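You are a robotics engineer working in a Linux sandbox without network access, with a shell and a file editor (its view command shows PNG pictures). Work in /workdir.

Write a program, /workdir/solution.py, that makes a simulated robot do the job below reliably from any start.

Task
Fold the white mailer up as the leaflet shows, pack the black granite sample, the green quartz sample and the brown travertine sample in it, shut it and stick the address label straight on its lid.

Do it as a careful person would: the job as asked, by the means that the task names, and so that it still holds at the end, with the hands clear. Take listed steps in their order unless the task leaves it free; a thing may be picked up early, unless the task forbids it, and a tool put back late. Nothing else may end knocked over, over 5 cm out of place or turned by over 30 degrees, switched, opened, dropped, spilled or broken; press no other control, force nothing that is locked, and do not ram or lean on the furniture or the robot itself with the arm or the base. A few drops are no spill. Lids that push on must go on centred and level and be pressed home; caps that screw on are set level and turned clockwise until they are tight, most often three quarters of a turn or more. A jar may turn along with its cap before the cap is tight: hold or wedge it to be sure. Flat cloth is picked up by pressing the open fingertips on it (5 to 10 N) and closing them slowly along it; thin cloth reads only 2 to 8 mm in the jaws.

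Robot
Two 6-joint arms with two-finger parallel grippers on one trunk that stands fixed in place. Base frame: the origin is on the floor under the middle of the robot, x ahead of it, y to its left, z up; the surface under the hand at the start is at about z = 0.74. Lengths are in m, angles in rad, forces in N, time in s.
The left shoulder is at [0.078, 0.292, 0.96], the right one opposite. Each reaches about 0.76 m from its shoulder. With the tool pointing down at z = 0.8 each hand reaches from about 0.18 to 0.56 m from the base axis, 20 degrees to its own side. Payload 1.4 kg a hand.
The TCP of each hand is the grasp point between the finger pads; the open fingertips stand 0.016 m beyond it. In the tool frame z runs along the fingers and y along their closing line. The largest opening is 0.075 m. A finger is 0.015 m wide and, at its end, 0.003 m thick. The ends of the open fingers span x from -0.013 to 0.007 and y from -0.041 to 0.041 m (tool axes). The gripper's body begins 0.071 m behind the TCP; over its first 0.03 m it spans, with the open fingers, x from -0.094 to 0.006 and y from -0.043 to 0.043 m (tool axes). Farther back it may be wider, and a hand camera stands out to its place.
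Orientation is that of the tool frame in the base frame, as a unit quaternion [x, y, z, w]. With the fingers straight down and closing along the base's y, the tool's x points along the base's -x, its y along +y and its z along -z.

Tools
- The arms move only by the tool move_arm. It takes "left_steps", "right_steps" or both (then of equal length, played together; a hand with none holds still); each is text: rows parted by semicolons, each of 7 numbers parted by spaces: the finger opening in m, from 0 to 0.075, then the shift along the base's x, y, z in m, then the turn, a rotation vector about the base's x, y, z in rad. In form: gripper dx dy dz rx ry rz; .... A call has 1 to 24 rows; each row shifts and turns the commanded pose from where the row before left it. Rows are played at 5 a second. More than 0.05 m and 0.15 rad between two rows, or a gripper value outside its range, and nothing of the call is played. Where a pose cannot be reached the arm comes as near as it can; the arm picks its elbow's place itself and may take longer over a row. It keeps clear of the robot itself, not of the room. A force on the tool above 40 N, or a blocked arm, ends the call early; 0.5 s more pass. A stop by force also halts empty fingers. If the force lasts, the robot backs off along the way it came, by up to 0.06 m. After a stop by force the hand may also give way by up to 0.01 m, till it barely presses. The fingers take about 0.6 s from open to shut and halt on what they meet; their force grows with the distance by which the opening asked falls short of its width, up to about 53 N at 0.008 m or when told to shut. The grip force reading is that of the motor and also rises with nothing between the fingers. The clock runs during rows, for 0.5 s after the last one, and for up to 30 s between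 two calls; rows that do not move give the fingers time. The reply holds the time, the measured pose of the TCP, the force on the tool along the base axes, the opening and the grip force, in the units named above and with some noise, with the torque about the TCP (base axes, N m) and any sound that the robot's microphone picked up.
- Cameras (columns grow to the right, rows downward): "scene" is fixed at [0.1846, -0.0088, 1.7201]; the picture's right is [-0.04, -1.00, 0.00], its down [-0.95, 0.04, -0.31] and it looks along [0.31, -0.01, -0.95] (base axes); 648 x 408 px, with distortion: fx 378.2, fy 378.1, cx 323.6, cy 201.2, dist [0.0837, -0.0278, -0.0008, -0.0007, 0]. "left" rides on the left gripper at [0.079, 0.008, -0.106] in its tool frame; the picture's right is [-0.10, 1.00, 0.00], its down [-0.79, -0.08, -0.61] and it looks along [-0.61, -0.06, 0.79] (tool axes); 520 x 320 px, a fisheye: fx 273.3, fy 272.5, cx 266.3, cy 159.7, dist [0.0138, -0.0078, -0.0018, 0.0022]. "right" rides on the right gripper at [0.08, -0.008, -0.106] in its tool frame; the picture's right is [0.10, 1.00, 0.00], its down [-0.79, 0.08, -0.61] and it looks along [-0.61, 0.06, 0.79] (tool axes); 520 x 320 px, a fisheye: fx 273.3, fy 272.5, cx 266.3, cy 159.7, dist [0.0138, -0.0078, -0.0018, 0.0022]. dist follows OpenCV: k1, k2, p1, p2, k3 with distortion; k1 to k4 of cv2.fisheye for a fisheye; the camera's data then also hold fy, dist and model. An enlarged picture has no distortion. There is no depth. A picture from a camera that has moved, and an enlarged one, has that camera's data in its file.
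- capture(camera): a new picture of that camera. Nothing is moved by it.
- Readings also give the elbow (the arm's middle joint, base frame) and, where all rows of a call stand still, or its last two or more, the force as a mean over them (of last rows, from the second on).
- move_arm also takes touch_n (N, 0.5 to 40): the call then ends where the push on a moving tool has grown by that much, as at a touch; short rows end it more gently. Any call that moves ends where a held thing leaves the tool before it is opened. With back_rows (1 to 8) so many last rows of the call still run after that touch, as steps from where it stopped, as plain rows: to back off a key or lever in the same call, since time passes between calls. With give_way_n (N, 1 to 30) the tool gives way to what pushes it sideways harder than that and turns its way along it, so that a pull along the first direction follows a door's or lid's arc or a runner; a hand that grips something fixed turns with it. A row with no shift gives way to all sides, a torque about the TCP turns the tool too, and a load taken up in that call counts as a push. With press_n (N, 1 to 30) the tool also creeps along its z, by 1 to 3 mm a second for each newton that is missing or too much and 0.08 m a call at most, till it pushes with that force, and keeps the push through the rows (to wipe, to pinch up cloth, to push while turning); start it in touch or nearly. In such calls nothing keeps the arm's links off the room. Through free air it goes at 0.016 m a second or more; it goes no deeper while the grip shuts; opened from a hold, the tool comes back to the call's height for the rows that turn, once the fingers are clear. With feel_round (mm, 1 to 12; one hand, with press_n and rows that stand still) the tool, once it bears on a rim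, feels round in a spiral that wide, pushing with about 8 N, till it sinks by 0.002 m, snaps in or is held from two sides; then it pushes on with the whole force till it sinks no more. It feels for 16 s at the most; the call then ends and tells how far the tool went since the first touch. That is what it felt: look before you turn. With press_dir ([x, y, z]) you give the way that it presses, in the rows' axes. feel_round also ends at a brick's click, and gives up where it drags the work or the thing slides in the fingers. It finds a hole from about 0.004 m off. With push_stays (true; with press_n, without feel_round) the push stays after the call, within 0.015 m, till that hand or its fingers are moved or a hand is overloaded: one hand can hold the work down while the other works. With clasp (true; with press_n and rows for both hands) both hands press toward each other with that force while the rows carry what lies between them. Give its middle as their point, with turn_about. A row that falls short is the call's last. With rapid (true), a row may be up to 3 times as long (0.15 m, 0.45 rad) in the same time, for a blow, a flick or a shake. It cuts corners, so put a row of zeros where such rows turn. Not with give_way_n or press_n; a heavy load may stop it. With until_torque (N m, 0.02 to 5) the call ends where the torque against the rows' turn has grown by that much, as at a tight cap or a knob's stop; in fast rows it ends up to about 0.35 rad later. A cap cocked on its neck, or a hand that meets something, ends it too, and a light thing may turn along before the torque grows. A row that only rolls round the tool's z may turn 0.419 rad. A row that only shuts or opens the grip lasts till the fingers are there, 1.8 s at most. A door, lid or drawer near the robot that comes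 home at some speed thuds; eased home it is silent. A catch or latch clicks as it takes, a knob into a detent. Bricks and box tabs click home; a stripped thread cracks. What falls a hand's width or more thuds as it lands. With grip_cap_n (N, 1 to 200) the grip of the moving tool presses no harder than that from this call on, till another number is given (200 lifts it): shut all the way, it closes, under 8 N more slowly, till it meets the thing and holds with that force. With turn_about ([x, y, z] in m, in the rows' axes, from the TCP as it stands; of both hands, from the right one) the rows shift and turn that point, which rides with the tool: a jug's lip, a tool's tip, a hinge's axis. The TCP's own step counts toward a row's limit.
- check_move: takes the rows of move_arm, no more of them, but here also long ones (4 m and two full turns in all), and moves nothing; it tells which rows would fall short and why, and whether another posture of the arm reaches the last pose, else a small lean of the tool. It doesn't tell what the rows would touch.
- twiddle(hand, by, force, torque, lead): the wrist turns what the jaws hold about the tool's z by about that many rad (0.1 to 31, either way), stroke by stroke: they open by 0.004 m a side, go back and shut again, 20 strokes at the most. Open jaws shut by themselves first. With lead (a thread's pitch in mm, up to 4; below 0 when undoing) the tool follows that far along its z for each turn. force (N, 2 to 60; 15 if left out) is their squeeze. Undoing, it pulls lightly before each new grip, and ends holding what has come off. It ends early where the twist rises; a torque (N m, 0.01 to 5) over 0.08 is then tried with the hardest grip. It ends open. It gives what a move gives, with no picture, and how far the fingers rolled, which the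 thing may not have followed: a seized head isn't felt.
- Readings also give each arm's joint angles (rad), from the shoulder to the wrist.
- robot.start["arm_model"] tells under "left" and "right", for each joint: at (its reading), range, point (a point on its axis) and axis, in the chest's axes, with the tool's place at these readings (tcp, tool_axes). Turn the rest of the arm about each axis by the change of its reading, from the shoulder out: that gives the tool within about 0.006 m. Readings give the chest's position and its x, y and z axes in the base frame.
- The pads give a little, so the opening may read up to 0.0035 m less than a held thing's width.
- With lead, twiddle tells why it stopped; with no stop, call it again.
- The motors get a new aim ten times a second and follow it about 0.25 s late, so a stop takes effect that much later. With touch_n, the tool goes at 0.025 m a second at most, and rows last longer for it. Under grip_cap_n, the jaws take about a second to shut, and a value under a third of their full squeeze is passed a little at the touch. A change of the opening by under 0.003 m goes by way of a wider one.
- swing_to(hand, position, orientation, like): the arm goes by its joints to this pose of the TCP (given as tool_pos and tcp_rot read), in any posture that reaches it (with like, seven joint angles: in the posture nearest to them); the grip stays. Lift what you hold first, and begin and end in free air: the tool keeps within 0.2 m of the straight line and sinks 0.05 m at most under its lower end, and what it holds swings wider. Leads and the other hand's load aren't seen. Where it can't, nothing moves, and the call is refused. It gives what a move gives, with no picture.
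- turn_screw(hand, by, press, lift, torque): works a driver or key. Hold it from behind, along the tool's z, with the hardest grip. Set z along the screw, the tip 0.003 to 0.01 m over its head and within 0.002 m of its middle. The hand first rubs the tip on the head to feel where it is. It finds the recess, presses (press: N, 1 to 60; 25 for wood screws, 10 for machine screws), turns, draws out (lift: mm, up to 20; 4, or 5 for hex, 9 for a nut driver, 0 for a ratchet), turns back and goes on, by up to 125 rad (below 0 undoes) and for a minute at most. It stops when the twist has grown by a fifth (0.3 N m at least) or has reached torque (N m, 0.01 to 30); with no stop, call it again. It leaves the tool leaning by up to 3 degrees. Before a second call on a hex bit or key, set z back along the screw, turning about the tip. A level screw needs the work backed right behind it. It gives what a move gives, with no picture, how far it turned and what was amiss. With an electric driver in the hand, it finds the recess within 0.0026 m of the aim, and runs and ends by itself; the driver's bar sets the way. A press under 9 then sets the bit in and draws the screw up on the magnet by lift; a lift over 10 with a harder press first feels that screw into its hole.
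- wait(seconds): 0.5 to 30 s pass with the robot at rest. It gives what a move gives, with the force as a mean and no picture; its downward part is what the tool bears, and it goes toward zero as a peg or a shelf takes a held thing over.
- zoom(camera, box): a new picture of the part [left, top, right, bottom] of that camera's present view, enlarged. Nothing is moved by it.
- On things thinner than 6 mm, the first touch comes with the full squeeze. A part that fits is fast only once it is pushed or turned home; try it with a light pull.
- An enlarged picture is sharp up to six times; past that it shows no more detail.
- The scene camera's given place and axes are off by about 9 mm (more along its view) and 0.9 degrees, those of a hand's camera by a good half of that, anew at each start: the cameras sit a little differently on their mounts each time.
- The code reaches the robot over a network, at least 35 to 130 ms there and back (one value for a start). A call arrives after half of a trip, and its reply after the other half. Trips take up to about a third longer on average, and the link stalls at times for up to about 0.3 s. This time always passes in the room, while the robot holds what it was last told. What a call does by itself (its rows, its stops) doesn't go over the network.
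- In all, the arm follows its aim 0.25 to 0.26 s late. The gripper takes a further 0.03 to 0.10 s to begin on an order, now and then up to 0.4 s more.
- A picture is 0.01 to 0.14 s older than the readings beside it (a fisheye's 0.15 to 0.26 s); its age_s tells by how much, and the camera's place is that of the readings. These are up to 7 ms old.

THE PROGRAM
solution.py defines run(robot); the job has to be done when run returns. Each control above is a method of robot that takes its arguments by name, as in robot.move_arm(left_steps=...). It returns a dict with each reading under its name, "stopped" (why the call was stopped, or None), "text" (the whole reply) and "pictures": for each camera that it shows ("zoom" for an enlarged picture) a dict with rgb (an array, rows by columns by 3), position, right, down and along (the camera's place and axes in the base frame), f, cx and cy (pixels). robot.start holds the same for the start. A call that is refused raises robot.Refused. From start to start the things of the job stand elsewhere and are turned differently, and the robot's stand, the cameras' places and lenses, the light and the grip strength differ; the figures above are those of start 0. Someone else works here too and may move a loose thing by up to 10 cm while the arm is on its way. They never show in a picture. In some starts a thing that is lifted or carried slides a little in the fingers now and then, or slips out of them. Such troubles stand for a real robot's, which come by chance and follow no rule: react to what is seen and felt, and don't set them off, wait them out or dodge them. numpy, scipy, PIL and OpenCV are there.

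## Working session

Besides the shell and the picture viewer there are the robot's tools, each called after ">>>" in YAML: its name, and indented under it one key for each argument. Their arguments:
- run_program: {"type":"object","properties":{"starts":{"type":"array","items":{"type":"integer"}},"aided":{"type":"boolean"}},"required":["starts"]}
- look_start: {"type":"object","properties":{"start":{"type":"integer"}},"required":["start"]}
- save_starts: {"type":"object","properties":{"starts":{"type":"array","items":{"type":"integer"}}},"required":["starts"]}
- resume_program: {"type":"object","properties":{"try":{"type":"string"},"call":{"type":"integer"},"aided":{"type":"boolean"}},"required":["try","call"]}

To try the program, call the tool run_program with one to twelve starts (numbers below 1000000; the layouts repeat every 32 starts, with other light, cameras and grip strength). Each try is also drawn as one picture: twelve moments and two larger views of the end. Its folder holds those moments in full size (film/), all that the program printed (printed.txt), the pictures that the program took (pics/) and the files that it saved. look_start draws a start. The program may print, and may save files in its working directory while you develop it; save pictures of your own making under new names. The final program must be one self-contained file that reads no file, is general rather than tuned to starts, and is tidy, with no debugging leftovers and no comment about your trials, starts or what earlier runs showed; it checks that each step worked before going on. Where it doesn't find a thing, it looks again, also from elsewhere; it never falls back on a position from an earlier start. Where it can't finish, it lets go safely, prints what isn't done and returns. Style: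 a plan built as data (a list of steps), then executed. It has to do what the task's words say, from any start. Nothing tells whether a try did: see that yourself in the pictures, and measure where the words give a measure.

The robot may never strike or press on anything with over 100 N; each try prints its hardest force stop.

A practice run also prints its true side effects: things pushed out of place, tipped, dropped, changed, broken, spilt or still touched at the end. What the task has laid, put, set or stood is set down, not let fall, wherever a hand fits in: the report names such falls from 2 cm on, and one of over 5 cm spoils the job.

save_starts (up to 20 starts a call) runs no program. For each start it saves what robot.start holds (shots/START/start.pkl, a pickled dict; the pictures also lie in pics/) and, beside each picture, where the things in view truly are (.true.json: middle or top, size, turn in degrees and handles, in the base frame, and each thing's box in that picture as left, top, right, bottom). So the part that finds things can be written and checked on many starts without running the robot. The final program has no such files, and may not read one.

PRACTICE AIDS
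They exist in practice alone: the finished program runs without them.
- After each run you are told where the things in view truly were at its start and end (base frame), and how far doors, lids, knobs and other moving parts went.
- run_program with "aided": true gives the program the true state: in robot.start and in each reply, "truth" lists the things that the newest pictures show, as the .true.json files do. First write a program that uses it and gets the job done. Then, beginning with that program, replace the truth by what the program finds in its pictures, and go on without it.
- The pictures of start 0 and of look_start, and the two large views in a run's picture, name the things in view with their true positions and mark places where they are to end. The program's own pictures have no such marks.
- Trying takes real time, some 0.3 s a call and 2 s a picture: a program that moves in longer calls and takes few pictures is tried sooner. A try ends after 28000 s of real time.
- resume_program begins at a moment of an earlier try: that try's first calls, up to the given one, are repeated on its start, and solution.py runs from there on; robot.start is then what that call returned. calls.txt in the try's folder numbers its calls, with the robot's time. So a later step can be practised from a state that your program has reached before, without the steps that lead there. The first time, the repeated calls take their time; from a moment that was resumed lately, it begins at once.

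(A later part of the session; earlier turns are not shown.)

```bash
cd /workdir && cat src/a_geom.py src/b_arms.py
```

```text
"""Folds the mailer, packs the three stone samples, shuts the lid and sticks the label on.

Lengths are in mm and angles in degrees; poses are 4 x 4 matrices.  A hand's pose is that of
the point between its fingertips.  The mailer's frame has u to the right and v toward the lid.
"""
import re

import cv2
import numpy as np
from scipy import ndimage, optimize
from scipy.spatial import cKDTree
from scipy.spatial.transform import Rotation

L, R = "left", "right"
SIDE = {L: -1, R: 1}
OTHER = {L: R, R: L}
EX, EY, UP = np.eye(3)
TABLE = 740.0
CARD = 3.0
TIP = 16.0
WIDE = 75.0


# ---------------------------------------------------------------- geometry

def unit(v):
    v = np.asarray(v, float)
    return v / np.linalg.norm(v)


def shift(*d):
    T = np.eye(4)
    T[:3, 3] = d[0] if len(d) == 1 else d
    return T


def spun(vector, about=(0, 0, 0)):
    """The turn by a rotation vector about a point."""
    T = np.eye(4)
    T[:3, :3] = cv2.Rodrigues(np.radians(np.array(vector, float)))[0]
    T[:3, 3] = about - T[:3, :3] @ about
    return T


def turn(axis, angle, about=(0, 0, 0)):
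    return spun(unit(axis) * angle, about)


def nudge(six, about=(0, 0, 0)):
    return shift(six[:3]) @ spun(six[3:], about)


def frame(at, z, y):
    z = unit(z)
    y = unit(y - z * np.dot(y, z))
    T = shift(at)
    T[:3, :3] = np.column_stack([np.cross(y, z), y, z])
    return T


def inverse(T):
    return np.linalg.inv(T)


def apply(T, points):
    return np.asarray(points, float) @ T[:3, :3].T + T[:3, 3]


def rotvec(T):
    return np.degrees(Rotation.from_matrix(T[:3, :3]).as_rotvec())


def heading(angle):
    return np.array([np.cos(np.radians(angle)), np.sin(np.radians(angle)), 0.0])


def yaw_of(T):
    return np.degrees(np.arctan2(T[1, 0], T[0, 0]))


def wrap(angle, period=360.0):
    return (angle + period / 2) % period - period / 2


def lying(x, y, yaw, z=TABLE + CARD / 2):
    return shift(x, y, z) @ turn(UP, yaw)


def posed(x, y, z, yaw, pitch=0, roll=0):
    return lying(x, y, yaw, z) @ turn(EX, pitch) @ turn(EY, roll)


def between(A, B):
    """The shift and the rotation vector that lead from one pose to another."""
    return np.r_[(B - A)[:3, 3], rotvec(B @ inverse(A))]


def blend(A, B, share):
    return nudge(between(A, B) * share, A[:3, 3]) @ A


def sided(hand, T):
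    """A pose given for the right hand in the mailer's frame, mirrored if it is for the left."""
    return T if hand == R else np.diag([-1, 1, 1, 1.0]) @ T @ np.diag([1, -1, 1, 1.0])


def tool(at, out, ahead, spin):
    """A right hand that leans outward and toward +v; at spin 0 its jaws close along u, at 90 along v."""
    z = -unit([np.tan(np.radians(out)), np.tan(np.radians(ahead)), 1])
    return frame(at, z, np.cross(z, heading(spin - 90)))


def along_outline(outline, step):
    corners = np.array(outline, float)
    points = [np.linspace(a, b, max(1, int(np.linalg.norm(b - a) / step)), endpoint=False)
              for a, b in zip(corners, np.roll(corners, -1, 0))]
    return np.pad(np.vstack(points), ((0, 0), (0, 1)))


def inside(outline, points, rim=0.0):
    """Which points lie within a convex outline that runs anticlockwise."""
    corners = np.array(outline, float)
    sides = np.roll(corners, -1, 0) - corners
    normals = np.c_[sides[:, 1], -sides[:, 0]] / np.linalg.norm(sides, axis=1)[:, None]
    return (points[..., :2] @ normals.T - (corners * normals).sum(1)).max(-1) < rim


def over_outline(outline, step):
    low, high = np.min(outline, 0), np.max(outline, 0)
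    grid = np.mgrid[low[0]:high[0]:step, low[1]:high[1]:step, :1].reshape(3, -1).T
    return np.vstack([grid[inside(outline, grid, -2)], along_outline(outline, step)])


def rectangle(a, b):
    return [(a / 2, -b / 2), (a / 2, b / 2), (-a / 2, b / 2), (-a / 2, -b / 2)]


def block_points(T, size):
    """Points on the top and the sides of a block, whose pose is that of the middle of its foot."""
    outline = rectangle(*size[:2])
    rings = [along_outline(outline, 10) + (0, 0, z) for z in np.arange(0, size[2], 10)]
    return apply(T, np.vstack(rings + [over_outline(outline, 10) + (0, 0, size[2])]))


# ---------------------------------------------------------------- the mailer

def blank():
    """The panels of the flat blank: name -> (parent, point on the crease, way out, outline)."""
    def both(half):
        return half + [(-u, v) for u, v in half[::-1]]

    panels = {
        "base": (None, None, None, both([(83.2, -54), (83.2, 54)])),
        "front": ("base", (0, -54), (0, -1), both([(80.3, -128.5), (80.3, -54)])),
        "back": ("base", (0, 54), (0, 1), both([(80.3, 54), (80.3, 128.5)])),
        "lid": ("back", (0, 128.5), (0, 1), both([(72.3, 128.5), (72.3, 233)])),
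        "flap": ("lid", (0, 233), (0, 1), both([(67.3, 233), (67.3, 280), (64.6, 290.1), (56.4, 298.3), (46.3, 301)])),
    }
    ear = [(80, 57), (129.3, 57), (129.3, 110.5), (104.5, 125), (80, 126)]
    wing = [(72.3, 130.3), (96, 136.6), (114, 149), (137.5, 175.5), (137.5, 203), (72.3, 225.5)]
    for side, s in SIDE.items():
        for name, parent, at, outline in (
                ("outer", "base", 83.2, [(83.2, -55.2), (158.2, -55.2), (158.2, 55.2), (83.2, 55.2)]),
                ("top", side + " outer", 158.2, [(158.2, -51), (165, -51), (165, 51), (158.2, 51)]),
                ("inner", side + " top", 165, [(165, -51), (237.3, -48), (237.3, 48), (165, 51)]),
                ("back ear", "back", 80, ear),
                ("front ear", "front", 80, [(u, -v) for u, v in ear[::-1]]),
                ("wing", "lid", 72.3, wing)):
            panels[side + " " + name] = (parent, (s * at, 0), (s, 0), [(s * u, v) for u, v in outline[::s]])
    return panels


PANELS = blank()
CREASES = list(PANELS)[1:]
PANEL_POINTS = {name: over_outline(panel[3], 10) for name, panel in PANELS.items()}


def hangs_on(name, crease):
    return name is not None and (name == crease or hangs_on(PANELS[name][0], crease))


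class Mailer:
    """The pose of the mailer's base and the angle of each crease."""

    def __init__(self, pose, angles=None):
        self.pose = pose
        self.angles = {**dict.fromkeys(CREASES, 0.0), **(angles or {})}
        self.known = {"base": pose}

    def bent(self, angles):
        return Mailer(self.pose, {**self.angles, **angles})

    def at(self, pose):
        return Mailer(pose, self.angles)

    def panel(self, name):
        """The transform from the flat blank to where this panel is."""
        if name not in self.known:
            parent, point, out, _ = PANELS[name]
            self.known[name] = self.panel(parent) @ turn((out[1], -out[0], 0), self.angles[name], (*point, 0))
        return self.known[name]

    def faces(self):
        return [apply(self.panel(name), np.pad(panel[3], ((0, 0), (0, 1)))) for name, panel in PANELS.items()]

    def point(self, name, u, v, w=0.0):
        return apply(self.panel(name), (u, v, w))

    def grip(self, name, u, v, way, flip=1):
        """A hand with the panel between its fingers, which point along `way` in the flat blank."""
        return self.panel(name) @ frame((u, v, 0), heading(way), flip * UP)

    def points(self, without=()):
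        return np.vstack([apply(self.panel(name), P) for name, P in PANEL_POINTS.items() if name not in without])


# ---------------------------------------------------------------- the arms

SHOULDER = {L: np.array([60.0, 300, 960]), R: np.array([60.0, -300, 960])}
UPPER_ARM, FOREARM, WRIST_LINK = 264.0, np.array([245.0, 60.0]), 74.0
WRIST = np.array([-44.0, 0, -182.3])
JOINT_MIDDLE, JOINT_SWAY = np.array([0, 15, 88.5, 0, 0, 0]), np.array([170, 103, 86.5, 88, 88, 118])
CHEST_X, CHEST_Z = 168.0, 875.0

# Balls that cover a finger (y from its inner face), the rest of the hand and the arm's links.
FINGER_BALLS = np.array([(0, 1, -5, 6), (-2, 3, -16, 8), (-14, 3, -16, 7), (-4, 5, -30, 10), (-26, 5, -30, 10), (-8, 9, -46, 14),
                         (-42, 9, -46, 14), (-10, 13, -62, 16), (-44, 13, -62, 16), (-78, 13, -64, 16)], float)
HAND_BALLS = np.array([(x, y, -92, 24) for x in (-18, -44, -70) for y in (-22, 22)]
                      + [(20, 0, -135, 15), (52, 0, -135, 15), (86, 0, -131, 22), (-44, 0, -130, 36), (-44, 0, -160, 36)], float)
LINK_RADII = np.array([35, 35, 34, 36] + [41] * 6 + [43] * 2, float)
RADII = np.r_[FINGER_BALLS[:, 3], FINGER_BALLS[:, 3], HAND_BALLS[:, 3], LINK_RADII]
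FINGERS = 2 * len(FINGER_BALLS)
GUARD = np.where(np.arange(len(RADII)) >= len(RADII) - len(LINK_RADII) - 2, 12.0, 0.0)


class Trouble(Exception):
    """A step did not work out."""


def joints_for(hand, T):
    """The arm's joint angles (rad) for hand poses, and how many degrees they keep from their ends."""
    wrist = T[..., :3, :3] @ WRIST + T[..., :3, 3] - SHOULDER[hand]
    swing = np.arctan2(wrist[..., 1], wrist[..., 0])
    out = np.stack([np.cos(swing), np.sin(swing), 0 * swing], -1)
    x, z = T[..., :3, 0], T[..., :3, 2]
    sideways = np.arcsin(np.clip(np.sum(z * np.cross(UP, out), -1), -1, 1))
    pitch = np.arctan2(-z[..., 2], np.sum(z * out, -1))
    top = np.sin(pitch)[..., None] * out + np.cos(pitch)[..., None] * UP
    roll = np.arctan2(np.sum(np.cross(x, top) * z, -1), -np.sum(x * top, -1))
    radius = np.sum(wrist * out, -1)
    far, high = radius - 20 - WRIST_LINK * np.cos(pitch), wrist[..., 2] + WRIST_LINK * np.sin(pitch)
    span, lower = np.hypot(far, high), np.linalg.norm(FOREARM)
    lift = np.arctan2(far, high) - np.arccos(np.clip((UPPER_ARM ** 2 + span ** 2 - lower ** 2) / (2 * UPPER_ARM * span), -1, 1))
    slope = np.arctan2(UPPER_ARM * np.cos(lift) - high, far - UPPER_ARM * np.sin(lift)) + np.arctan2(FOREARM[1], FOREARM[0])
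    q = np.stack([swing, lift, slope - lift + np.pi / 2, pitch - slope, sideways, roll], -1)
    spare = (JOINT_SWAY - np.abs(np.degrees(q) - JOINT_MIDDLE)).min(-1)
    return q, np.minimum(spare, np.minimum(UPPER_ARM + lower - 8 - span, radius - 110) / 2)


def arm_at(hand, q):
    """The hand's poses for joint angles, and the middles of the balls that cover the links."""
    q = np.moveaxis(q, -1, 0)[..., None]
    out = np.cos(q[0]) * EX + np.sin(q[0]) * EY

    def axes(slope):
        return np.cos(slope) * out - np.sin(slope) * UP, np.sin(slope) * out + np.cos(slope) * UP

    slope = q[1] + q[2] - np.pi / 2
    along, top = axes(slope + q[3])
    shoulder = SHOULDER[hand] + 20 * out
    elbow = shoulder + UPPER_ARM * axes(q[1])[1]
    knuckle = elbow + FOREARM[0] * axes(slope)[0] + FOREARM[1] * axes(slope)[1]
    wrist = knuckle + WRIST_LINK * along
    z = np.cos(q[4]) * along + np.sin(q[4]) * np.cross(UP, out)
    x = np.sin(q[5]) * np.cross(top, z) - np.cos(q[5]) * top
    T = np.zeros(x.shape[:-1] + (4, 4))
    T[..., :3, :] = np.stack([x, np.cross(z, x), z, wrist - WRIST[0] * x - WRIST[2] * z], -1)
    T[..., 3, 3] = 1
    links = [wrist, wrist + 40 * top, (wrist + knuckle) / 2, knuckle] + [elbow + (knuckle - elbow) * t for t in np.arange(6) / 6]
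    return T, np.stack(links + [shoulder + (elbow - shoulder) * t for t in (0.4, 0.7)], -2)


def joints_moved(hand, T, offsets):
    q = joints_for(hand, T)[0]
    return arm_at(hand, q + np.radians(offsets))[0] @ inverse(arm_at(hand, q)[0]) @ T


def truly(hand, T, errors):
    """Where a hand is that reads as T, given the errors of the arm's joints and of its foot."""
    return nudge(errors[6:], SHOULDER[hand]) @ joints_moved(hand, T, errors[:6])


def as_read(hand, T, errors):
    return joints_moved(hand, inverse(nudge(errors[6:], SHOULDER[hand])) @ T, -errors[:6])


def balls_at(hand, q, gap):
    T, links = arm_at(hand, q)
    finger = FINGER_BALLS[:, :3] + (0, gap / 2, 0)
    local = np.vstack([finger, finger * (1, -1, 1), HAND_BALLS[:, :3]])
    return np.concatenate([local @ np.swapaxes(T[..., :3, :3], -1, -2) + T[..., None, :3, 3], links], -2)


def before_chest(points):
    return np.maximum(points[..., 0] - CHEST_X, points[..., 2] - CHEST_Z)


class Room:
    """What an arm has to keep clear of: the table, the chest, points on things and the other arm."""

    def __init__(self, points, other=None, bulk=0, floor=TABLE):
        self.tree = cKDTree(points)
        self.other, self.floor = other, floor
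        self.radii = RADII + bulk * np.isin(np.arange(len(RADII)), (0, len(FINGER_BALLS)))

    def clearance(self, balls):
        """The free space round each ball."""
        fixed = np.minimum(balls[..., 2] - self.floor, before_chest(balls) + RADII / 3)
        free = np.minimum(fixed, self.tree.query(balls, distance_upper_bound=90)[0])
        if self.other is not None:
            squares = (balls ** 2).sum(-1)[..., None] + (self.other ** 2).sum(-1) - 2 * balls @ self.other.T
            free = np.minimum(free, (np.sqrt(np.abs(squares)) - RADII - GUARD).min(-1) - GUARD)
        return free - self.radii

    def route(self, hand, start, goal, gap):
        """Joint angles to go through, bent away from all that is near the straight way."""
        def ways(bends, count):
            t = np.linspace(0, 1, count)[:, None]
            shapes = np.stack([np.interp(t[:, 0], np.linspace(0, 1, 5), row) for row in np.eye(5)[1:4]], 1)
            q = start + t * (goal - start) + shapes @ bends
            limit = np.maximum(np.radians(JOINT_SWAY - 4), np.abs(start + t * (goal - start) - np.radians(JOINT_MIDDLE)))
            return np.radians(JOINT_MIDDLE) + np.clip(q - np.radians(JOINT_MIDDLE), -limit, limit)

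        def judge(bends, count):
            balls = balls_at(hand, ways(bends, count), gap)
            free = self.clearance(balls).min(-1)
            steps = np.linalg.norm(np.diff(balls[..., :-len(LINK_RADII), :], axis=-3), axis=-1).max(-1)
            danger = np.exp(np.minimum((24 - np.minimum(free[..., 1:], free[..., :-1] + steps) + steps / 4) / 5, 12))
            return (steps * (1 + danger)).sum(-1), free, steps.sum(-1)

        rng = np.random.default_rng(0)
        best = np.zeros((3, 6))
        count = int(np.clip(judge(best, 12)[2] / 12, 8, 48))
        cost, free, _ = judge(best, count)
        wanted = min(22, free[0] - 3, free[-1] - 3)
        straight = free.min() >= wanted and (np.mean(free > 20) > 0.6 or count < 12)
        for spread in () if straight else (0.1, 0.3, 0.15, 0.5, 0.2, 0.1, 0.35, 0.15, 0.08, 0.1, 0.05, 0.05):
            noise = (rng.normal(size=(40, 1, 6)) * [[0.7], [1], [0.7]] + rng.normal(size=(40, 3, 6)) / 2) * [0.5, 0.7, 0.7, 1, 1, 1]
            tries = best * rng.uniform(0.6, 1.05, (40, 1, 1)) + spread * noise
            costs, frees, _ = judge(tries, count)
            if costs.min() < cost:
                best, cost, free = tries[costs.argmin()], costs.min(), frees[costs.argmin()]
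        if free.min() < min(wanted, 4) - 3:
            raise Trouble("the %s hand has no free way" % hand)
        return ways(best, 13 if best.any() else 2 + int(np.abs(goal - start).max() / 0.25))[1:]


class Arms:
    """Moves the hands through poses and keeps track of what they were last told."""

    def __init__(self, robot):
        self.robot = robot
        self.reply = robot.start
        self.heard = ""
        self.carrying = False
        self.errors = {hand: np.zeros(12) for hand in SIDE}
        self.aim = {hand: self.pose(hand) for hand in SIDE}
        self.gap = {hand: min(WIDE, self.opening(hand)) for hand in SIDE}

    def pose(self, hand):
        T = shift(1000 * np.array(self.reply[hand + "_tool_pos"]))
        T[:3, :3] = Rotation.from_quat(self.reply[hand + "_tcp_rot"]).as_matrix()
        return truly(hand, T @ shift(0, 0, TIP), self.errors[hand])

    def correct(self, hand, errors):
        self.aim[hand] = truly(hand, as_read(hand, self.aim[hand], self.errors[hand]), errors)
        self.errors[hand] = errors.copy()

    def opening(self, hand):
        return 1000 * self.reply[hand + "_opening"]

    def force(self, hand):
        return np.array(self.reply[hand + "_wrist_force"])

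    def spare(self, hand, poses):
        """How far the joints keep from their ends in these poses."""
        first = joints_for(hand, poses)[1]
        return np.where(first < -8, first, joints_for(hand, as_read(hand, poses, self.errors[hand]))[1])

    def balls(self, hand):
        return balls_at(hand, joints_for(hand, self.pose(hand))[0], self.gap[hand])

    def _rows(self, paths, gaps, step):
        """The rows of move_arm for these poses, and for each row the number of the pose it leads to."""
        rows, leads_to = {hand: [] for hand in paths}, []
        for i in range(len(next(iter(paths.values())))):
            legs = {}
            for hand, poses in paths.items():
                a, b = (as_read(hand, T, self.errors[hand]) @ shift(0, 0, -TIP) for T in (poses[i - 1] if i else self.aim[hand], poses[i]))
                legs[hand] = np.r_[(b - a)[:3, 3] / 1000, np.radians(rotvec(b @ inverse(a)))]
            size = max(max(np.linalg.norm(leg[:3]) * 1000, np.linalg.norm(leg[3:]) * 220) for leg in legs.values())
            count = max(1, int(np.ceil(size / step)))
            leads_to += [i] * count
            for hand, leg in legs.items():
                rows[hand] += [" ".join("%.6f" % x for x in (gaps[hand][i] / 1000, *leg / count))] * count
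        return rows, leads_to

    def move(self, paths, gaps=None, step=30, **options):
        """Runs the hands through their lists of poses; True where a touch ended it."""
        gaps = {hand: np.broadcast_to((gaps or {}).get(hand, self.gap[hand]), len(poses)) for hand, poses in paths.items()}
        rows, leads_to = self._rows(paths, gaps, step)
        self.gap.update({hand: gaps[hand][-1] for hand in paths})
        fell_short = False
        for first in range(0, len(leads_to), 24):
            self.reply = self.robot.move_arm(**{hand + "_steps": ";".join(rows[hand][first:first + 24]) for hand in rows}, **options)
            self.heard += self.reply["text"]
            why = self.reply["stopped"]
            misses = re.findall(r"short by ([\d.]+) m and ([\d.]+) rad", self.reply["text"])
            fell_short = fell_short or bool(misses)
            out_of_reach = any(float(far) > 0.02 or float(angle) > 0.2 for far, angle in misses)
            if why or out_of_reach:
                self.unload(*paths)
                if why and "left the tool" in why and not self.carrying:
                    row = re.search(r"row (\d+)", why)
                    rest = leads_to[min(first + (int(row.group(1)) if row else 1), len(leads_to)) - 1]
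                    return self.move({hand: paths[hand][rest:] for hand in paths}, {hand: gaps[hand][rest:] for hand in paths}, step, **options)
                if out_of_reach or "touch_n" not in options:
                    raise Trouble(why or "a pose is out of reach")
                return True
        self.aim.update({hand: self.pose(hand) if fell_short else poses[-1] for hand, poses in paths.items()})
        return False

    def follow(self, paths, gaps=None, slack=15, step=10, **options):
        """Like move, but at each pose makes up for what the soft joints fall short, by `slack` at most."""
        lead = {hand: np.zeros((2, 3)) for hand in paths}
        for i in range(len(next(iter(paths.values())))):
            for _ in range(3):
                self.move({hand: [poses[i]] for hand, poses in paths.items()}, gaps and {hand: gaps[hand][i] for hand in gaps}, step, **options)
                most = 0
                for hand, poses in paths.items():
                    now = self.pose(hand)
                    wish = lead[hand] + [(poses[i] - now)[:3, 3], 3 * rotvec(poses[i] @ inverse(now))]
                    more = wish * np.minimum(1, slack / (np.linalg.norm(wish, axis=1, keepdims=True) + 1e-9)) - lead[hand]
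                    lead[hand] += more
                    self.aim[hand] = shift(-more[0]) @ turn(more[1] + 1e-9, -np.linalg.norm(more[1]) / 3, poses[i][:3, 3]) @ self.aim[hand]
                    most = max(most, np.linalg.norm(more[0]))
                if most < 2.5:
                    break

    def go(self, hand, *poses, gap=None, **options):
        return self.move({hand: poses}, None if gap is None else {hand: gap}, **options)

    def back_off(self, hand, distance, **options):
        self.go(hand, self.aim[hand] @ shift(0, 0, -distance), **options)

    def lift(self, hand, height, **options):
        return self.go(hand, shift(0, 0, height) @ self.aim[hand], **options)

    def travel(self, hand, T, things, gap=None, bulk=0):
        """Goes through free air, round the things and the other arm."""
        gap = self.gap[hand] if gap is None else gap
        if self.spare(hand, T) < -4:
            raise Trouble("the %s hand cannot take a pose" % hand)
        self.unload(hand)
        start, goal = joints_for(hand, np.array([self.aim[hand], T]))[0]
        way = Room(things, self.balls(OTHER[hand]), bulk).route(hand, start, goal, max(gap, self.gap[hand]))
        self.go(hand, *arm_at(hand, way)[0], gap=gap)

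    def jaws(self, hand, gap, **options):
        self.go(hand, *[self.aim[hand]] * 3, gap=gap, **options)

    def settle(self, goals):
        """Makes up for what the soft joints fall short of the goals."""
        self.unload(*goals)
        self.move({hand: [T] for hand, T in goals.items()})

    def unload(self, *hands):
        """Takes the places of hands that bear nothing as what they were told."""
        self.aim.update({hand: self.pose(hand) for hand in hands})

    def touch(self, hand, depth, force=7):
        """Lowers a hand till it meets something."""
        return self.lift(hand, -depth, touch_n=force)

    def press(self, hand, force):
        """Lets a hand that touches something bear down on it from now on."""
        self.go(hand, *[self.aim[hand]] * 8, press_n=force, press_dir=[0, 0, -1], push_stays=True)
        self.unload(hand)

    def grip(self, hand, least, most, what):
        """Shuts the jaws and makes sure that they hold something of about that thickness."""
        self.jaws(hand, 0, grip_cap_n=200)
        if not least < self.opening(hand) < most:
            raise Trouble("the %s hand has missed %s" % (hand, what))

    def wait(self, seconds):
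        self.reply = self.robot.wait(seconds=seconds)
        self.heard += self.reply["text"]
```

```bash
cd /workdir && cat src/c_eyes.py
```

```text
# ---------------------------------------------------------------- pictures

class Picture:
    """A camera's picture, with the pose it came with and the one it is believed to have."""

    def __init__(self, shot, camera="scene"):
        self.shot, self.camera = shot, camera
        self.pose = self.given = np.eye(4)
        self.given[:3] = np.column_stack([shot["right"], shot["down"], shot["along"], 1000 * np.array(shot["position"])])
        self.free = np.pad(np.full(np.array(shot["rgb"].shape[:2]) - 6, 255, np.uint8), 3)
        self.rgb = cv2.GaussianBlur(shot["rgb"].astype(np.float32), (0, 0), 0.7)
        logs = np.log(self.rgb + 12)
        self.layers = np.dstack([logs[..., 2] - logs[..., 0], logs[..., 2], self.rgb.max(2)])
        bright = self.rgb[..., 2] >= np.percentile(self.rgb[..., 2], 88)
        self.white = min(np.median(self.layers[bright][:, 0]), -0.05)

    def pixels(self, points):
        """Where points appear."""
        shot, P = self.shot, apply(inverse(self.pose), points)
        k = np.r_[shot.get("dist", []), np.zeros(5)]
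        if shot.get("model") == "fisheye":
            off = np.hypot(P[..., :1], P[..., 1:2]) + 1e-9
            angle = np.minimum(np.arctan2(off, P[..., 2:]), 1.4)
            xy = P[..., :2] / off * angle * np.polyval([*k[3::-1], 1], angle ** 2)
        else:
            xy = P[..., :2] / np.maximum(P[..., 2:], 1)
            square = np.minimum((xy ** 2).sum(-1, keepdims=True), 2)
            xy = xy * (np.polyval([k[4], k[1], k[0], 1], square) + 2 * xy @ k[[3, 2], None]) + square * k[[3, 2]]
        return xy * (shot["f"], shot.get("fy", shot["f"])) + (shot["cx"], shot["cy"])

    def blot(self, balls, radii):
        """Marks what balls hide."""
        depths = apply(inverse(self.pose), balls)[:, 2]
        distances = np.linalg.norm(balls - self.pose[:3, 3], axis=1)
        for pixel, radius, depth, distance in zip(self.pixels(balls), radii, depths, distances):
            if depth > radius + 15:
                cv2.circle(self.free, tuple(int(c) for c in pixel), int(self.shot["f"] * radius / distance), 0, -1)

    def shows(self, pixels):
        return self.sample(self.free, pixels) > 200

    def sample(self, image, pixels):
        spots = np.clip(pixels, -9, 9999).astype(np.float32).reshape(len(pixels), -1, 2)
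        values = cv2.remap(image, spots, None, cv2.INTER_LINEAR, borderMode=cv2.BORDER_REPLICATE)
        return values.reshape(pixels.shape[:-1] + image.shape[2:])

    def edges_near(self, pixels, normals, reach, plain):
        """For each pixel the offsets along its normal and the strengths of the likeliest edges of a white face.

        A `plain` edge leads to something darker or more coloured, any other to more white card.
        """
        span = int(min(reach.max(), 60)) + 3
        offsets = np.arange(-span, span + 1.0)
        lines = pixels[:, None] + offsets[:, None] * normals[:, None]
        along = normals[:, None, ::-1] * (1, -1)
        tint, light, top = np.moveaxis(np.mean([self.sample(self.layers, lines + t * along) for t in (-3, -1, 1, 3)], 0), -1, 0)
        drop = lambda values: np.roll(values, 1, 1) - np.roll(values, -1, 1)
        white = np.clip((np.roll(tint, 2, 1) - self.white + 0.32) / 0.12, 0, 1) * (np.roll(top, 2, 1) > 70)
        step = np.where(plain[:, None], np.maximum(drop(tint) / 0.1, 0) + np.maximum(drop(light) / 0.4, 0), np.abs(drop(light)) / 0.2)
        before, after = np.roll(step, 1, 1), np.roll(step, -1, 1)
        peaks = (step >= before) & (step > after) & (np.abs(offsets) <= np.minimum(reach, span - 3)[:, None])
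        beside_black = np.minimum(np.roll(top, -3, 1), np.roll(top, -6, 1)) < 60
        strength = peaks * white * step ** 2 / (0.25 + step ** 2) * np.where(beside_black, 0.3, 1) * self.shows(lines)
        best = np.argsort(-strength, 1)[:, :5]
        exact = offsets + (after - before) / np.maximum(2 * (2 * step - before - after), 1e-6)
        return np.take_along_axis(exact, best, 1), np.take_along_axis(strength, best, 1)


def match(gains, offsets, strengths, noise, start, tries):
    """The unknowns (a priori standard normal) that lay most model edges on edges found, and each edge's weight."""
    spread = np.linalg.norm(gains, axis=1)
    z = start + np.random.default_rng(0).normal(size=(tries, len(start))) * np.linspace(0, 1.2, tries)[:, None]
    for share in (0.6, 0.4, 0.3, 0.2, 0.12, 0.07, 0.04, 0.02, 0, 0):
        width = noise + share * np.minimum(spread, np.abs(offsets).max() / 3)
        likely = strengths * np.exp(-0.5 * ((offsets - ((z - start) @ gains.T)[..., None]) / width[:, None]) ** 2)
        total = likely.sum(-1) + 1e-9
        weights = total / (total + 0.15) / (width ** 2 * 8)
        aims = (likely * offsets).sum(-1) / total + gains @ start
        weighted = gains.T * weights[:, None]
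        z = np.linalg.solve(weighted @ gains + np.eye(len(start)), weighted @ aims[..., None])[..., 0]
    best = np.argmax(np.log(1 + total / 0.15).sum(1) / 8 - (z ** 2).sum(1) / 2)
    return z[best], weights[best], total[best]


def rim_of(name):
    """Points on a panel's rim, the way out at each, and the crease that it lies on, if any."""
    outline = np.array(PANELS[name][3], float)
    points = along_outline(outline, 4)
    sides = np.roll(points, -1, 0) - points
    points, out = points + sides / 2, np.cross(sides, UP) / np.linalg.norm(sides, axis=1)[:, None]
    creases = np.full(len(points), "", object)
    for other, (parent, _, _, around) in PANELS.items():
        if name == parent or other == PANELS[name][0]:
            creases[inside(around, points + out, 0)] = other if name == parent else name
    u, v = np.abs(points[:, :2]).T
    plain = ~((name == "front") & (u < 12) & (v > 125)) & ~((u > 236) & (v > 17) & (v < 39))
    return points[plain], out[plain], creases[plain]


RIMS = {name: rim_of(name) for name in PANELS}


def card_before(panels, eye, points):
    """How far before each point the line of sight first meets a panel; -inf where it meets none."""
    first = np.full(len(points), -np.inf)
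    for name, T in panels.items():
        a, b = apply(inverse(T), eye), apply(inverse(T), points)
        share = a[2] / (a[2] - b[:, 2] + 1e-9)
        hit = (share > 0) & inside(PANELS[name][3], a + share[:, None] * (b - a))
        first = np.where(hit, np.maximum(first, (1 - share) * np.linalg.norm(b - a, axis=1)), first)
    return first


def mailer_edges(box, eye):
    """The edges of the faces that can be seen: points, directions, ways out, whether plain, and panel names."""
    panels = {name: box.panel(name) for name in PANELS}
    found = []
    for name, (points, out, creases) in RIMS.items():
        T = panels[name]
        sight = apply(inverse(T), eye) - points
        sight /= np.linalg.norm(sight, axis=1)[:, None]
        face = np.sign(sight[0, 2])
        keep = (np.abs(sight[:, 2]) > 0.06) & np.array([not crease or box.angles[crease] > 35 for crease in creases])
        cut = (creases == "") & ((sight * out).sum(1) > 0.25)
        found.append((apply(T, points + face * UP * CARD / 2)[keep], (np.cross(UP, out) @ T[:3, :3].T)[keep], (out @ T[:3, :3].T)[keep],
                      cut[keep], ((creases != "") & (face > 0))[keep], np.full(keep.sum(), name, object)))
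    points, ways, out, cut, hollow, names = (np.concatenate(part) for part in zip(*found))
    across = np.cross(points - eye, ways)
    across *= (np.sign((across * out).sum(1)) / np.linalg.norm(across, axis=1))[:, None]
    beyond = card_before(panels, eye, points + 5 * across)
    seen = (card_before(panels, eye, points) < 3) & (beyond < 10) & ~(hollow & np.isfinite(beyond))
    plain = cut | ~np.isfinite(beyond)
    seen &= plain | (np.abs(beyond) > 4)
    return points[seen], ways[seen], across[seen], plain[seen], names[seen]


class TopView:
    """A picture laid out on a level plane, with x down the rows and y along them."""

    def __init__(self, picture, middle, reach, grain):
        self.middle, self.grain, self.eye = np.array(middle, float), grain, picture.pose[:3, 3]
        self.half = int(reach / grain)
        self.points = self.middle + grain * np.mgrid[-self.half:self.half + 1, -self.half:self.half + 1, :1].transpose(1, 2, 3, 0)[:, :, 0]
        pixels = picture.pixels(self.points)
        self.known = picture.shows(pixels)
        self.rgb = picture.sample(picture.rgb, pixels)
        tint, _, self.light = np.moveaxis(picture.sample(picture.layers, pixels), -1, 0)
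        self.white = np.clip((tint - picture.white + 0.22) / 0.08, -1, 1) * (self.light > 85) - (self.light <= 85)

    def cover(self, shapes, rim=0):
        """What convex shapes hide, with a rim round it."""
        mask = np.zeros(self.known.shape, np.uint8)
        for points in shapes:
            rays = points - self.eye
            spots = (self.eye + rays * (self.middle[2] - self.eye[2]) / rays[:, 2:] - self.middle) / self.grain + self.half
            cv2.fillConvexPoly(mask, cv2.convexHull(np.round(16 * spots[:, 1::-1]).astype(np.int32)), 1, shift=4)
        return cv2.distanceTransform(1 - mask, cv2.DIST_L2, 5) * self.grain <= rim if rim else mask > 0

    def pattern(self, shapes, rim):
        """Positive on the shapes and negative round them."""
        within = self.cover(shapes)
        around = self.cover(shapes, rim) & ~within
        return within / within.sum() - around / around.sum()

    def find(self, fields, patterns, yaws, height):
        """The level pose at which the patterns, made for a pose, agree best with the fields, and how well."""
        best = (None, -np.inf)
        for yaw in yaws:
            pose, score = lying(*self.middle[:2], yaw, height), 0
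            for field, pattern in zip(fields, patterns(pose)):
                size = np.abs(np.argwhere(pattern) - self.half).max()
                kernel = pattern[self.half - size:self.half + size + 1, self.half - size:self.half + size + 1]
                score += cv2.filter2D((field * self.known).astype(np.float32), -1, kernel, borderType=cv2.BORDER_CONSTANT)
            if score.max() > best[1]:
                best = (lying(*self.points.reshape(-1, 3)[score.argmax(), :2], yaw, height), score.max())
        return best


# ---------------------------------------------------------------- knowing where things are

UNKNOWNS = {"pose": slice(0, 6), "creases": slice(6, 22), "scene": slice(22, 28), L: slice(28, 46), R: slice(46, 64)}
ARM_DOUBT = [4, 4, 7, 0.6, 0.6, 0.6] + [0.7, 0.8, 1, 2, 2, 2] + [7, 5, 2.5, 0.3, 0.7, 0.3]
FIRST_DOUBT = np.r_[15, 15, 0.1, 0.03, 0.03, 4, np.full(16, 0.1), 7, 7, 10, 0.8, 0.8, 0.8, ARM_DOUBT, ARM_DOUBT]
FINGERTIP = np.array([3.7, 1.6, 0])


class Eyes:
    """A Kalman filter for the mailer's pose and creases and the errors of cameras and arms, fed with edges."""

    def __init__(self, robot, arms):
        self.robot, self.arms = robot, arms
        self.box = Mailer(lying(430, 0, -90))
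        self.errors = np.zeros(len(FIRST_DOUBT))
        self.doubt = np.diag(FIRST_DOUBT ** 2)
        self.mount = {hand: inverse(arms.pose(hand)) @ Picture(robot.start["pictures"][hand]).given for hand in SIDE}
        self.whole = Picture(robot.start["pictures"]["scene"])
        self.changed = {}
        self.pictures = []

    def camera_pose(self, picture, errors):
        own = errors[UNKNOWNS[picture.camera]]
        if picture.camera == "scene":
            return nudge(own, picture.given[:3, 3]) @ picture.given
        mount = self.mount[picture.camera]
        return truly(picture.camera, picture.given @ inverse(mount), own[6:]) @ mount @ nudge(own[:6])

    def take(self, camera="scene", around=None):
        """A new picture, from the scene camera enlarged round some points if they are given."""
        if around is None:
            picture = Picture(self.robot.capture(camera=camera)["pictures"][camera], camera)
        else:
            self.whole.pose = self.camera_pose(self.whole, self.errors)
            pixels, size = self.whole.pixels(around), np.array(self.whole.rgb.shape[1::-1])
            low = np.clip(pixels.min(0) - 16, 0, size - 40)
            high = np.clip(pixels.max(0) + 16, low + 39, size - 1)
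            picture = Picture(self.robot.zoom(camera="scene", box=[int(c) for c in (*low, *high)])["pictures"]["zoom"])
        picture.pose = self.camera_pose(picture, self.errors)
        for hand in SIDE:
            picture.blot(self.arms.balls(hand), RADII * (0.8 if hand == camera else 1.1))
        return picture

    def _edges(self, picture, box):
        """The mailer's edges in view: points, pixels, normals, pixels moved per mm, whether plain, and panel names."""
        points, ways, across, plain, names = mailer_edges(box, picture.pose[:3, 3])
        pixels = picture.pixels(points)
        normals = (picture.pixels(points + 0.1 * ways) - pixels)[:, ::-1] * (1, -1)
        normals /= np.linalg.norm(normals, axis=1)[:, None] + 1e-12
        scale = ((picture.pixels(points + 0.1 * across) - pixels) * normals).sum(1, keepdims=True) / 0.1
        seen = picture.shows(pixels)
        return [part[seen] for part in (points, pixels, normals * np.sign(scale), np.abs(scale) * across, plain, names)]

    def _gains(self, picture, box, errors, points, slopes, names):
        """How far each edge moves in the picture with each of the unknowns."""
        def turning(axis, about):
            return (np.cross(np.radians(axis), points - about) * slopes).sum(1)

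        gains = np.zeros((len(points), len(errors)))
        gains[:, :3] = slopes @ box.pose[:3, :3]
        gains[:, 3:6] = np.transpose([turning(axis, box.pose[:3, 3]) for axis in box.pose[:3, :3].T])
        for i, crease in enumerate(CREASES, 6):
            _, at, out, _ = PANELS[crease]
            moved = np.isin(names, [name for name in PANELS if hangs_on(name, crease)])
            gains[:, i] = moved * turning(box.panel(crease)[:3, :3] @ (out[1], -out[0], 0), box.point(crease, *at))
        here = self.camera_pose(picture, errors)
        for i in np.arange(len(errors))[UNKNOWNS[picture.camera]]:
            step = between(here, self.camera_pose(picture, errors + 0.01 * np.eye(len(errors))[i])) / 0.01
            gains[:, i] = -slopes @ step[:3] - turning(step[3:], here[:3, 3])
        return gains

    def _fit(self, pictures):
        """The mailer, errors and doubt that the pictures lead to, and the share of the edges that they bear out."""
        count = len(self.errors)
        root = np.linalg.cholesky(self.doubt + 1e-9 * np.eye(count))
        z = np.zeros(count + 6 * len(pictures))

        def state():
            change = root @ z[:count]
            angles = {name: self.box.angles[name] + more for name, more in zip(CREASES, change[UNKNOWNS["creases"]])}
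            return Mailer(self.box.pose @ nudge(change[:6]), angles), self.errors + change

        for tries, reach in ((48, 2.5), (16, 1), (1, 0.3), (1, 0.1)):
            box, errors = state()
            rows = []
            for k, picture in enumerate(pictures):
                own = slice(count + 6 * k, count + 6 * k + 6)
                shake = np.repeat((0.3, 0.01) if picture.camera == "scene" else (0.8, 0.2), 3)
                pose = self.camera_pose(picture, errors)
                picture.pose = nudge(z[own] * shake, pose[:3, 3]) @ pose
                points, pixels, normals, slopes, plain, names = self._edges(picture, box)
                if len(points) >= 20:
                    gains = np.zeros((len(points), len(z)))
                    gains[:, :count] = self._gains(picture, box, errors, points, slopes, names) @ root
                    gains[:, own] = -np.c_[slopes, np.cross(points - pose[:3, 3], np.radians(slopes))] * shake
                    found = picture.edges_near(pixels, normals, 4 + reach * np.linalg.norm(gains, axis=1), plain)
                    rows.append((gains, *found, np.hypot(0.7, 0.5 * np.linalg.norm(slopes, axis=1)), plain))
            if not rows:
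                return self.box, self.errors, self.doubt, 0.0
            gains, offsets, strengths, noise, plain = (np.concatenate(part) for part in zip(*rows))
            _, sizes, basis = np.linalg.svd(gains, full_matrices=False)
            basis = basis[sizes > 0.05]
            found, weights, agreement = match(gains @ basis.T, offsets, strengths, noise, basis @ z, tries)
            z = found @ basis
        left = np.linalg.inv((gains.T * weights) @ gains + np.eye(len(z)))[:count, :count]
        return *state(), root @ left @ root.T, np.sum(agreement[plain] > 0.3) / (plain.sum() + 8)

    def _likeness(self, pictures, box, crease):
        """How well the pictures bear out the panels that hang on a crease."""
        total = 0
        for picture in pictures:
            _, pixels, normals, slopes, plain, names = self._edges(picture, box)
            own = np.isin(names, [name for name in PANELS if hangs_on(name, crease)])
            if own.any():
                width = 1 + 1.3 * np.linalg.norm(slopes[own], axis=1)
                offsets, strengths = picture.edges_near(pixels[own], normals[own], 3 * width, plain[own])
                likely = (strengths * np.exp(-0.5 * (offsets / width[:, None]) ** 2)).max(1)
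                total += np.sum((likely - 0.3) * np.where(plain[own], 1, 0.3))
        return total

    def _accept(self, box, errors, doubt):
        self.box, self.errors, self.doubt = box, errors, doubt
        for hand in SIDE:
            self.arms.correct(hand, errors[UNKNOWNS[hand]][6:])

    def _forget(self, index, spread):
        self.doubt[index], self.doubt[:, index] = 0, 0
        self.doubt[index, index] = np.square(spread)

    def expect(self, angles, spread=10):
        """Notes creases that have been worked on, with the angles that they should have now."""
        self.box = self.box.bent(angles)
        for crease in angles:
            self._forget(6 + CREASES.index(crease), spread)
        self.changed.update(angles)

    def expect_pose(self, pose, slide, twist, tilt=0.2):
        self.box = self.box.at(pose)
        self._forget(np.arange(6), (slide, slide, 1.5 * tilt, tilt, tilt, twist))

    def spread(self, crease):
        return np.sqrt(np.diag(self.doubt)[6 + CREASES.index(crease)])

    def learn(self, pictures):
        """Takes in pictures of a mailer that has not moved; False if they do not show it."""
        *state, self.support = self._fit(pictures)
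        if self.support > 0.55:
            self._accept(*state)
        return self.support > 0.55

    def search(self, yaws):
        """Looks for the mailer all over the table."""
        view = TopView(self.take(), (500, 0, TABLE + CARD), 480, 4)
        pose, _ = view.find([view.white], lambda at: [view.pattern(self.box.at(at).faces(), 30)], yaws, TABLE + CARD / 2)
        self.expect_pose(pose, 15, 4)

    def look(self, *hands, slide=6, tilt=0.2, creep=2.5):
        """Finds the mailer on the table again, by the scene camera and the cameras of these hands; False if they do not show it."""
        before = lying(*self.box.pose[:2, 3], yaw_of(self.box.pose))
        self.box = self.box.at(before)
        self._forget([2, 3, 4], 0)
        self.doubt[:22, :22] += np.diag(np.r_[slide, slide, 1.5 * tilt, tilt, tilt, slide / 2, np.full(16, creep)] ** 2)
        self.pictures = [self.take(hand) for hand in hands]
        for again in (False, True):
            if again:
                self.search(yaw_of(before) + np.arange(-45, 46, 5))
            pictures = self.pictures + [self.take(around=self.box.points())]
            for crease in sorted(self.changed, key=CREASES.index):
                box = self._fit(pictures)[0]
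                angles = np.arange(-12.0, 124, 3)
                scores = [self._likeness(pictures, box.bent({crease: angle}), crease) for angle in angles]
                best = np.argmax(scores - np.minimum(np.abs(angles - self.changed[crease]) / 10, 4))
                self.box = self.box.bent({crease: angles[best]})
            if self.learn(pictures):
                self.changed = {}
                return True
        self.expect_pose(before, slide, slide / 2, tilt)
        return False

    def learn_fingertips(self, hand, pictures):
        """Sets a hand's camera right by where its open fingertips are in pictures with changing backgrounds."""
        picture, light = pictures[0], np.max([picture.layers[..., 2] for picture in pictures], 0)
        own = np.arange(UNKNOWNS[hand].start, UNKNOWNS[hand].start + 6)

        def pixel(tip, errors):
            picture.pose = self.mount[hand] @ nudge(errors)
            return picture.pixels(tip)

        for side in (-1, 1):
            tip = (FINGERTIP + (0, WIDE / 2, 0)) * (1, side, 1)
            guess = pixel(tip, self.errors[own])
            spots = guess + np.mgrid[-16:16:0.25, -16:16:0.25].T
            dark = picture.sample(light, spots) < 150
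            if dark[:8].any() or not dark[-8:].any():
                continue
            top = np.argmax(dark.any(1))
            found = np.array([spots[top:top + 6][dark[top:top + 6]][:, 0].mean(), spots[top, 0, 1]])
            gains = np.zeros((2, len(self.errors)))
            gains[:, own] = np.transpose([pixel(tip, self.errors[own] + 0.01 * e) - guess for e in np.eye(6)]) / 0.01
            trust = self.doubt @ gains.T @ np.linalg.inv(gains @ self.doubt @ gains.T + 0.7 ** 2 * np.eye(2))
            change = trust @ (found - guess)
            self._accept(self.box.at(self.box.pose @ nudge(change[:6])), self.errors + change, self.doubt - trust @ gains @ self.doubt)
```

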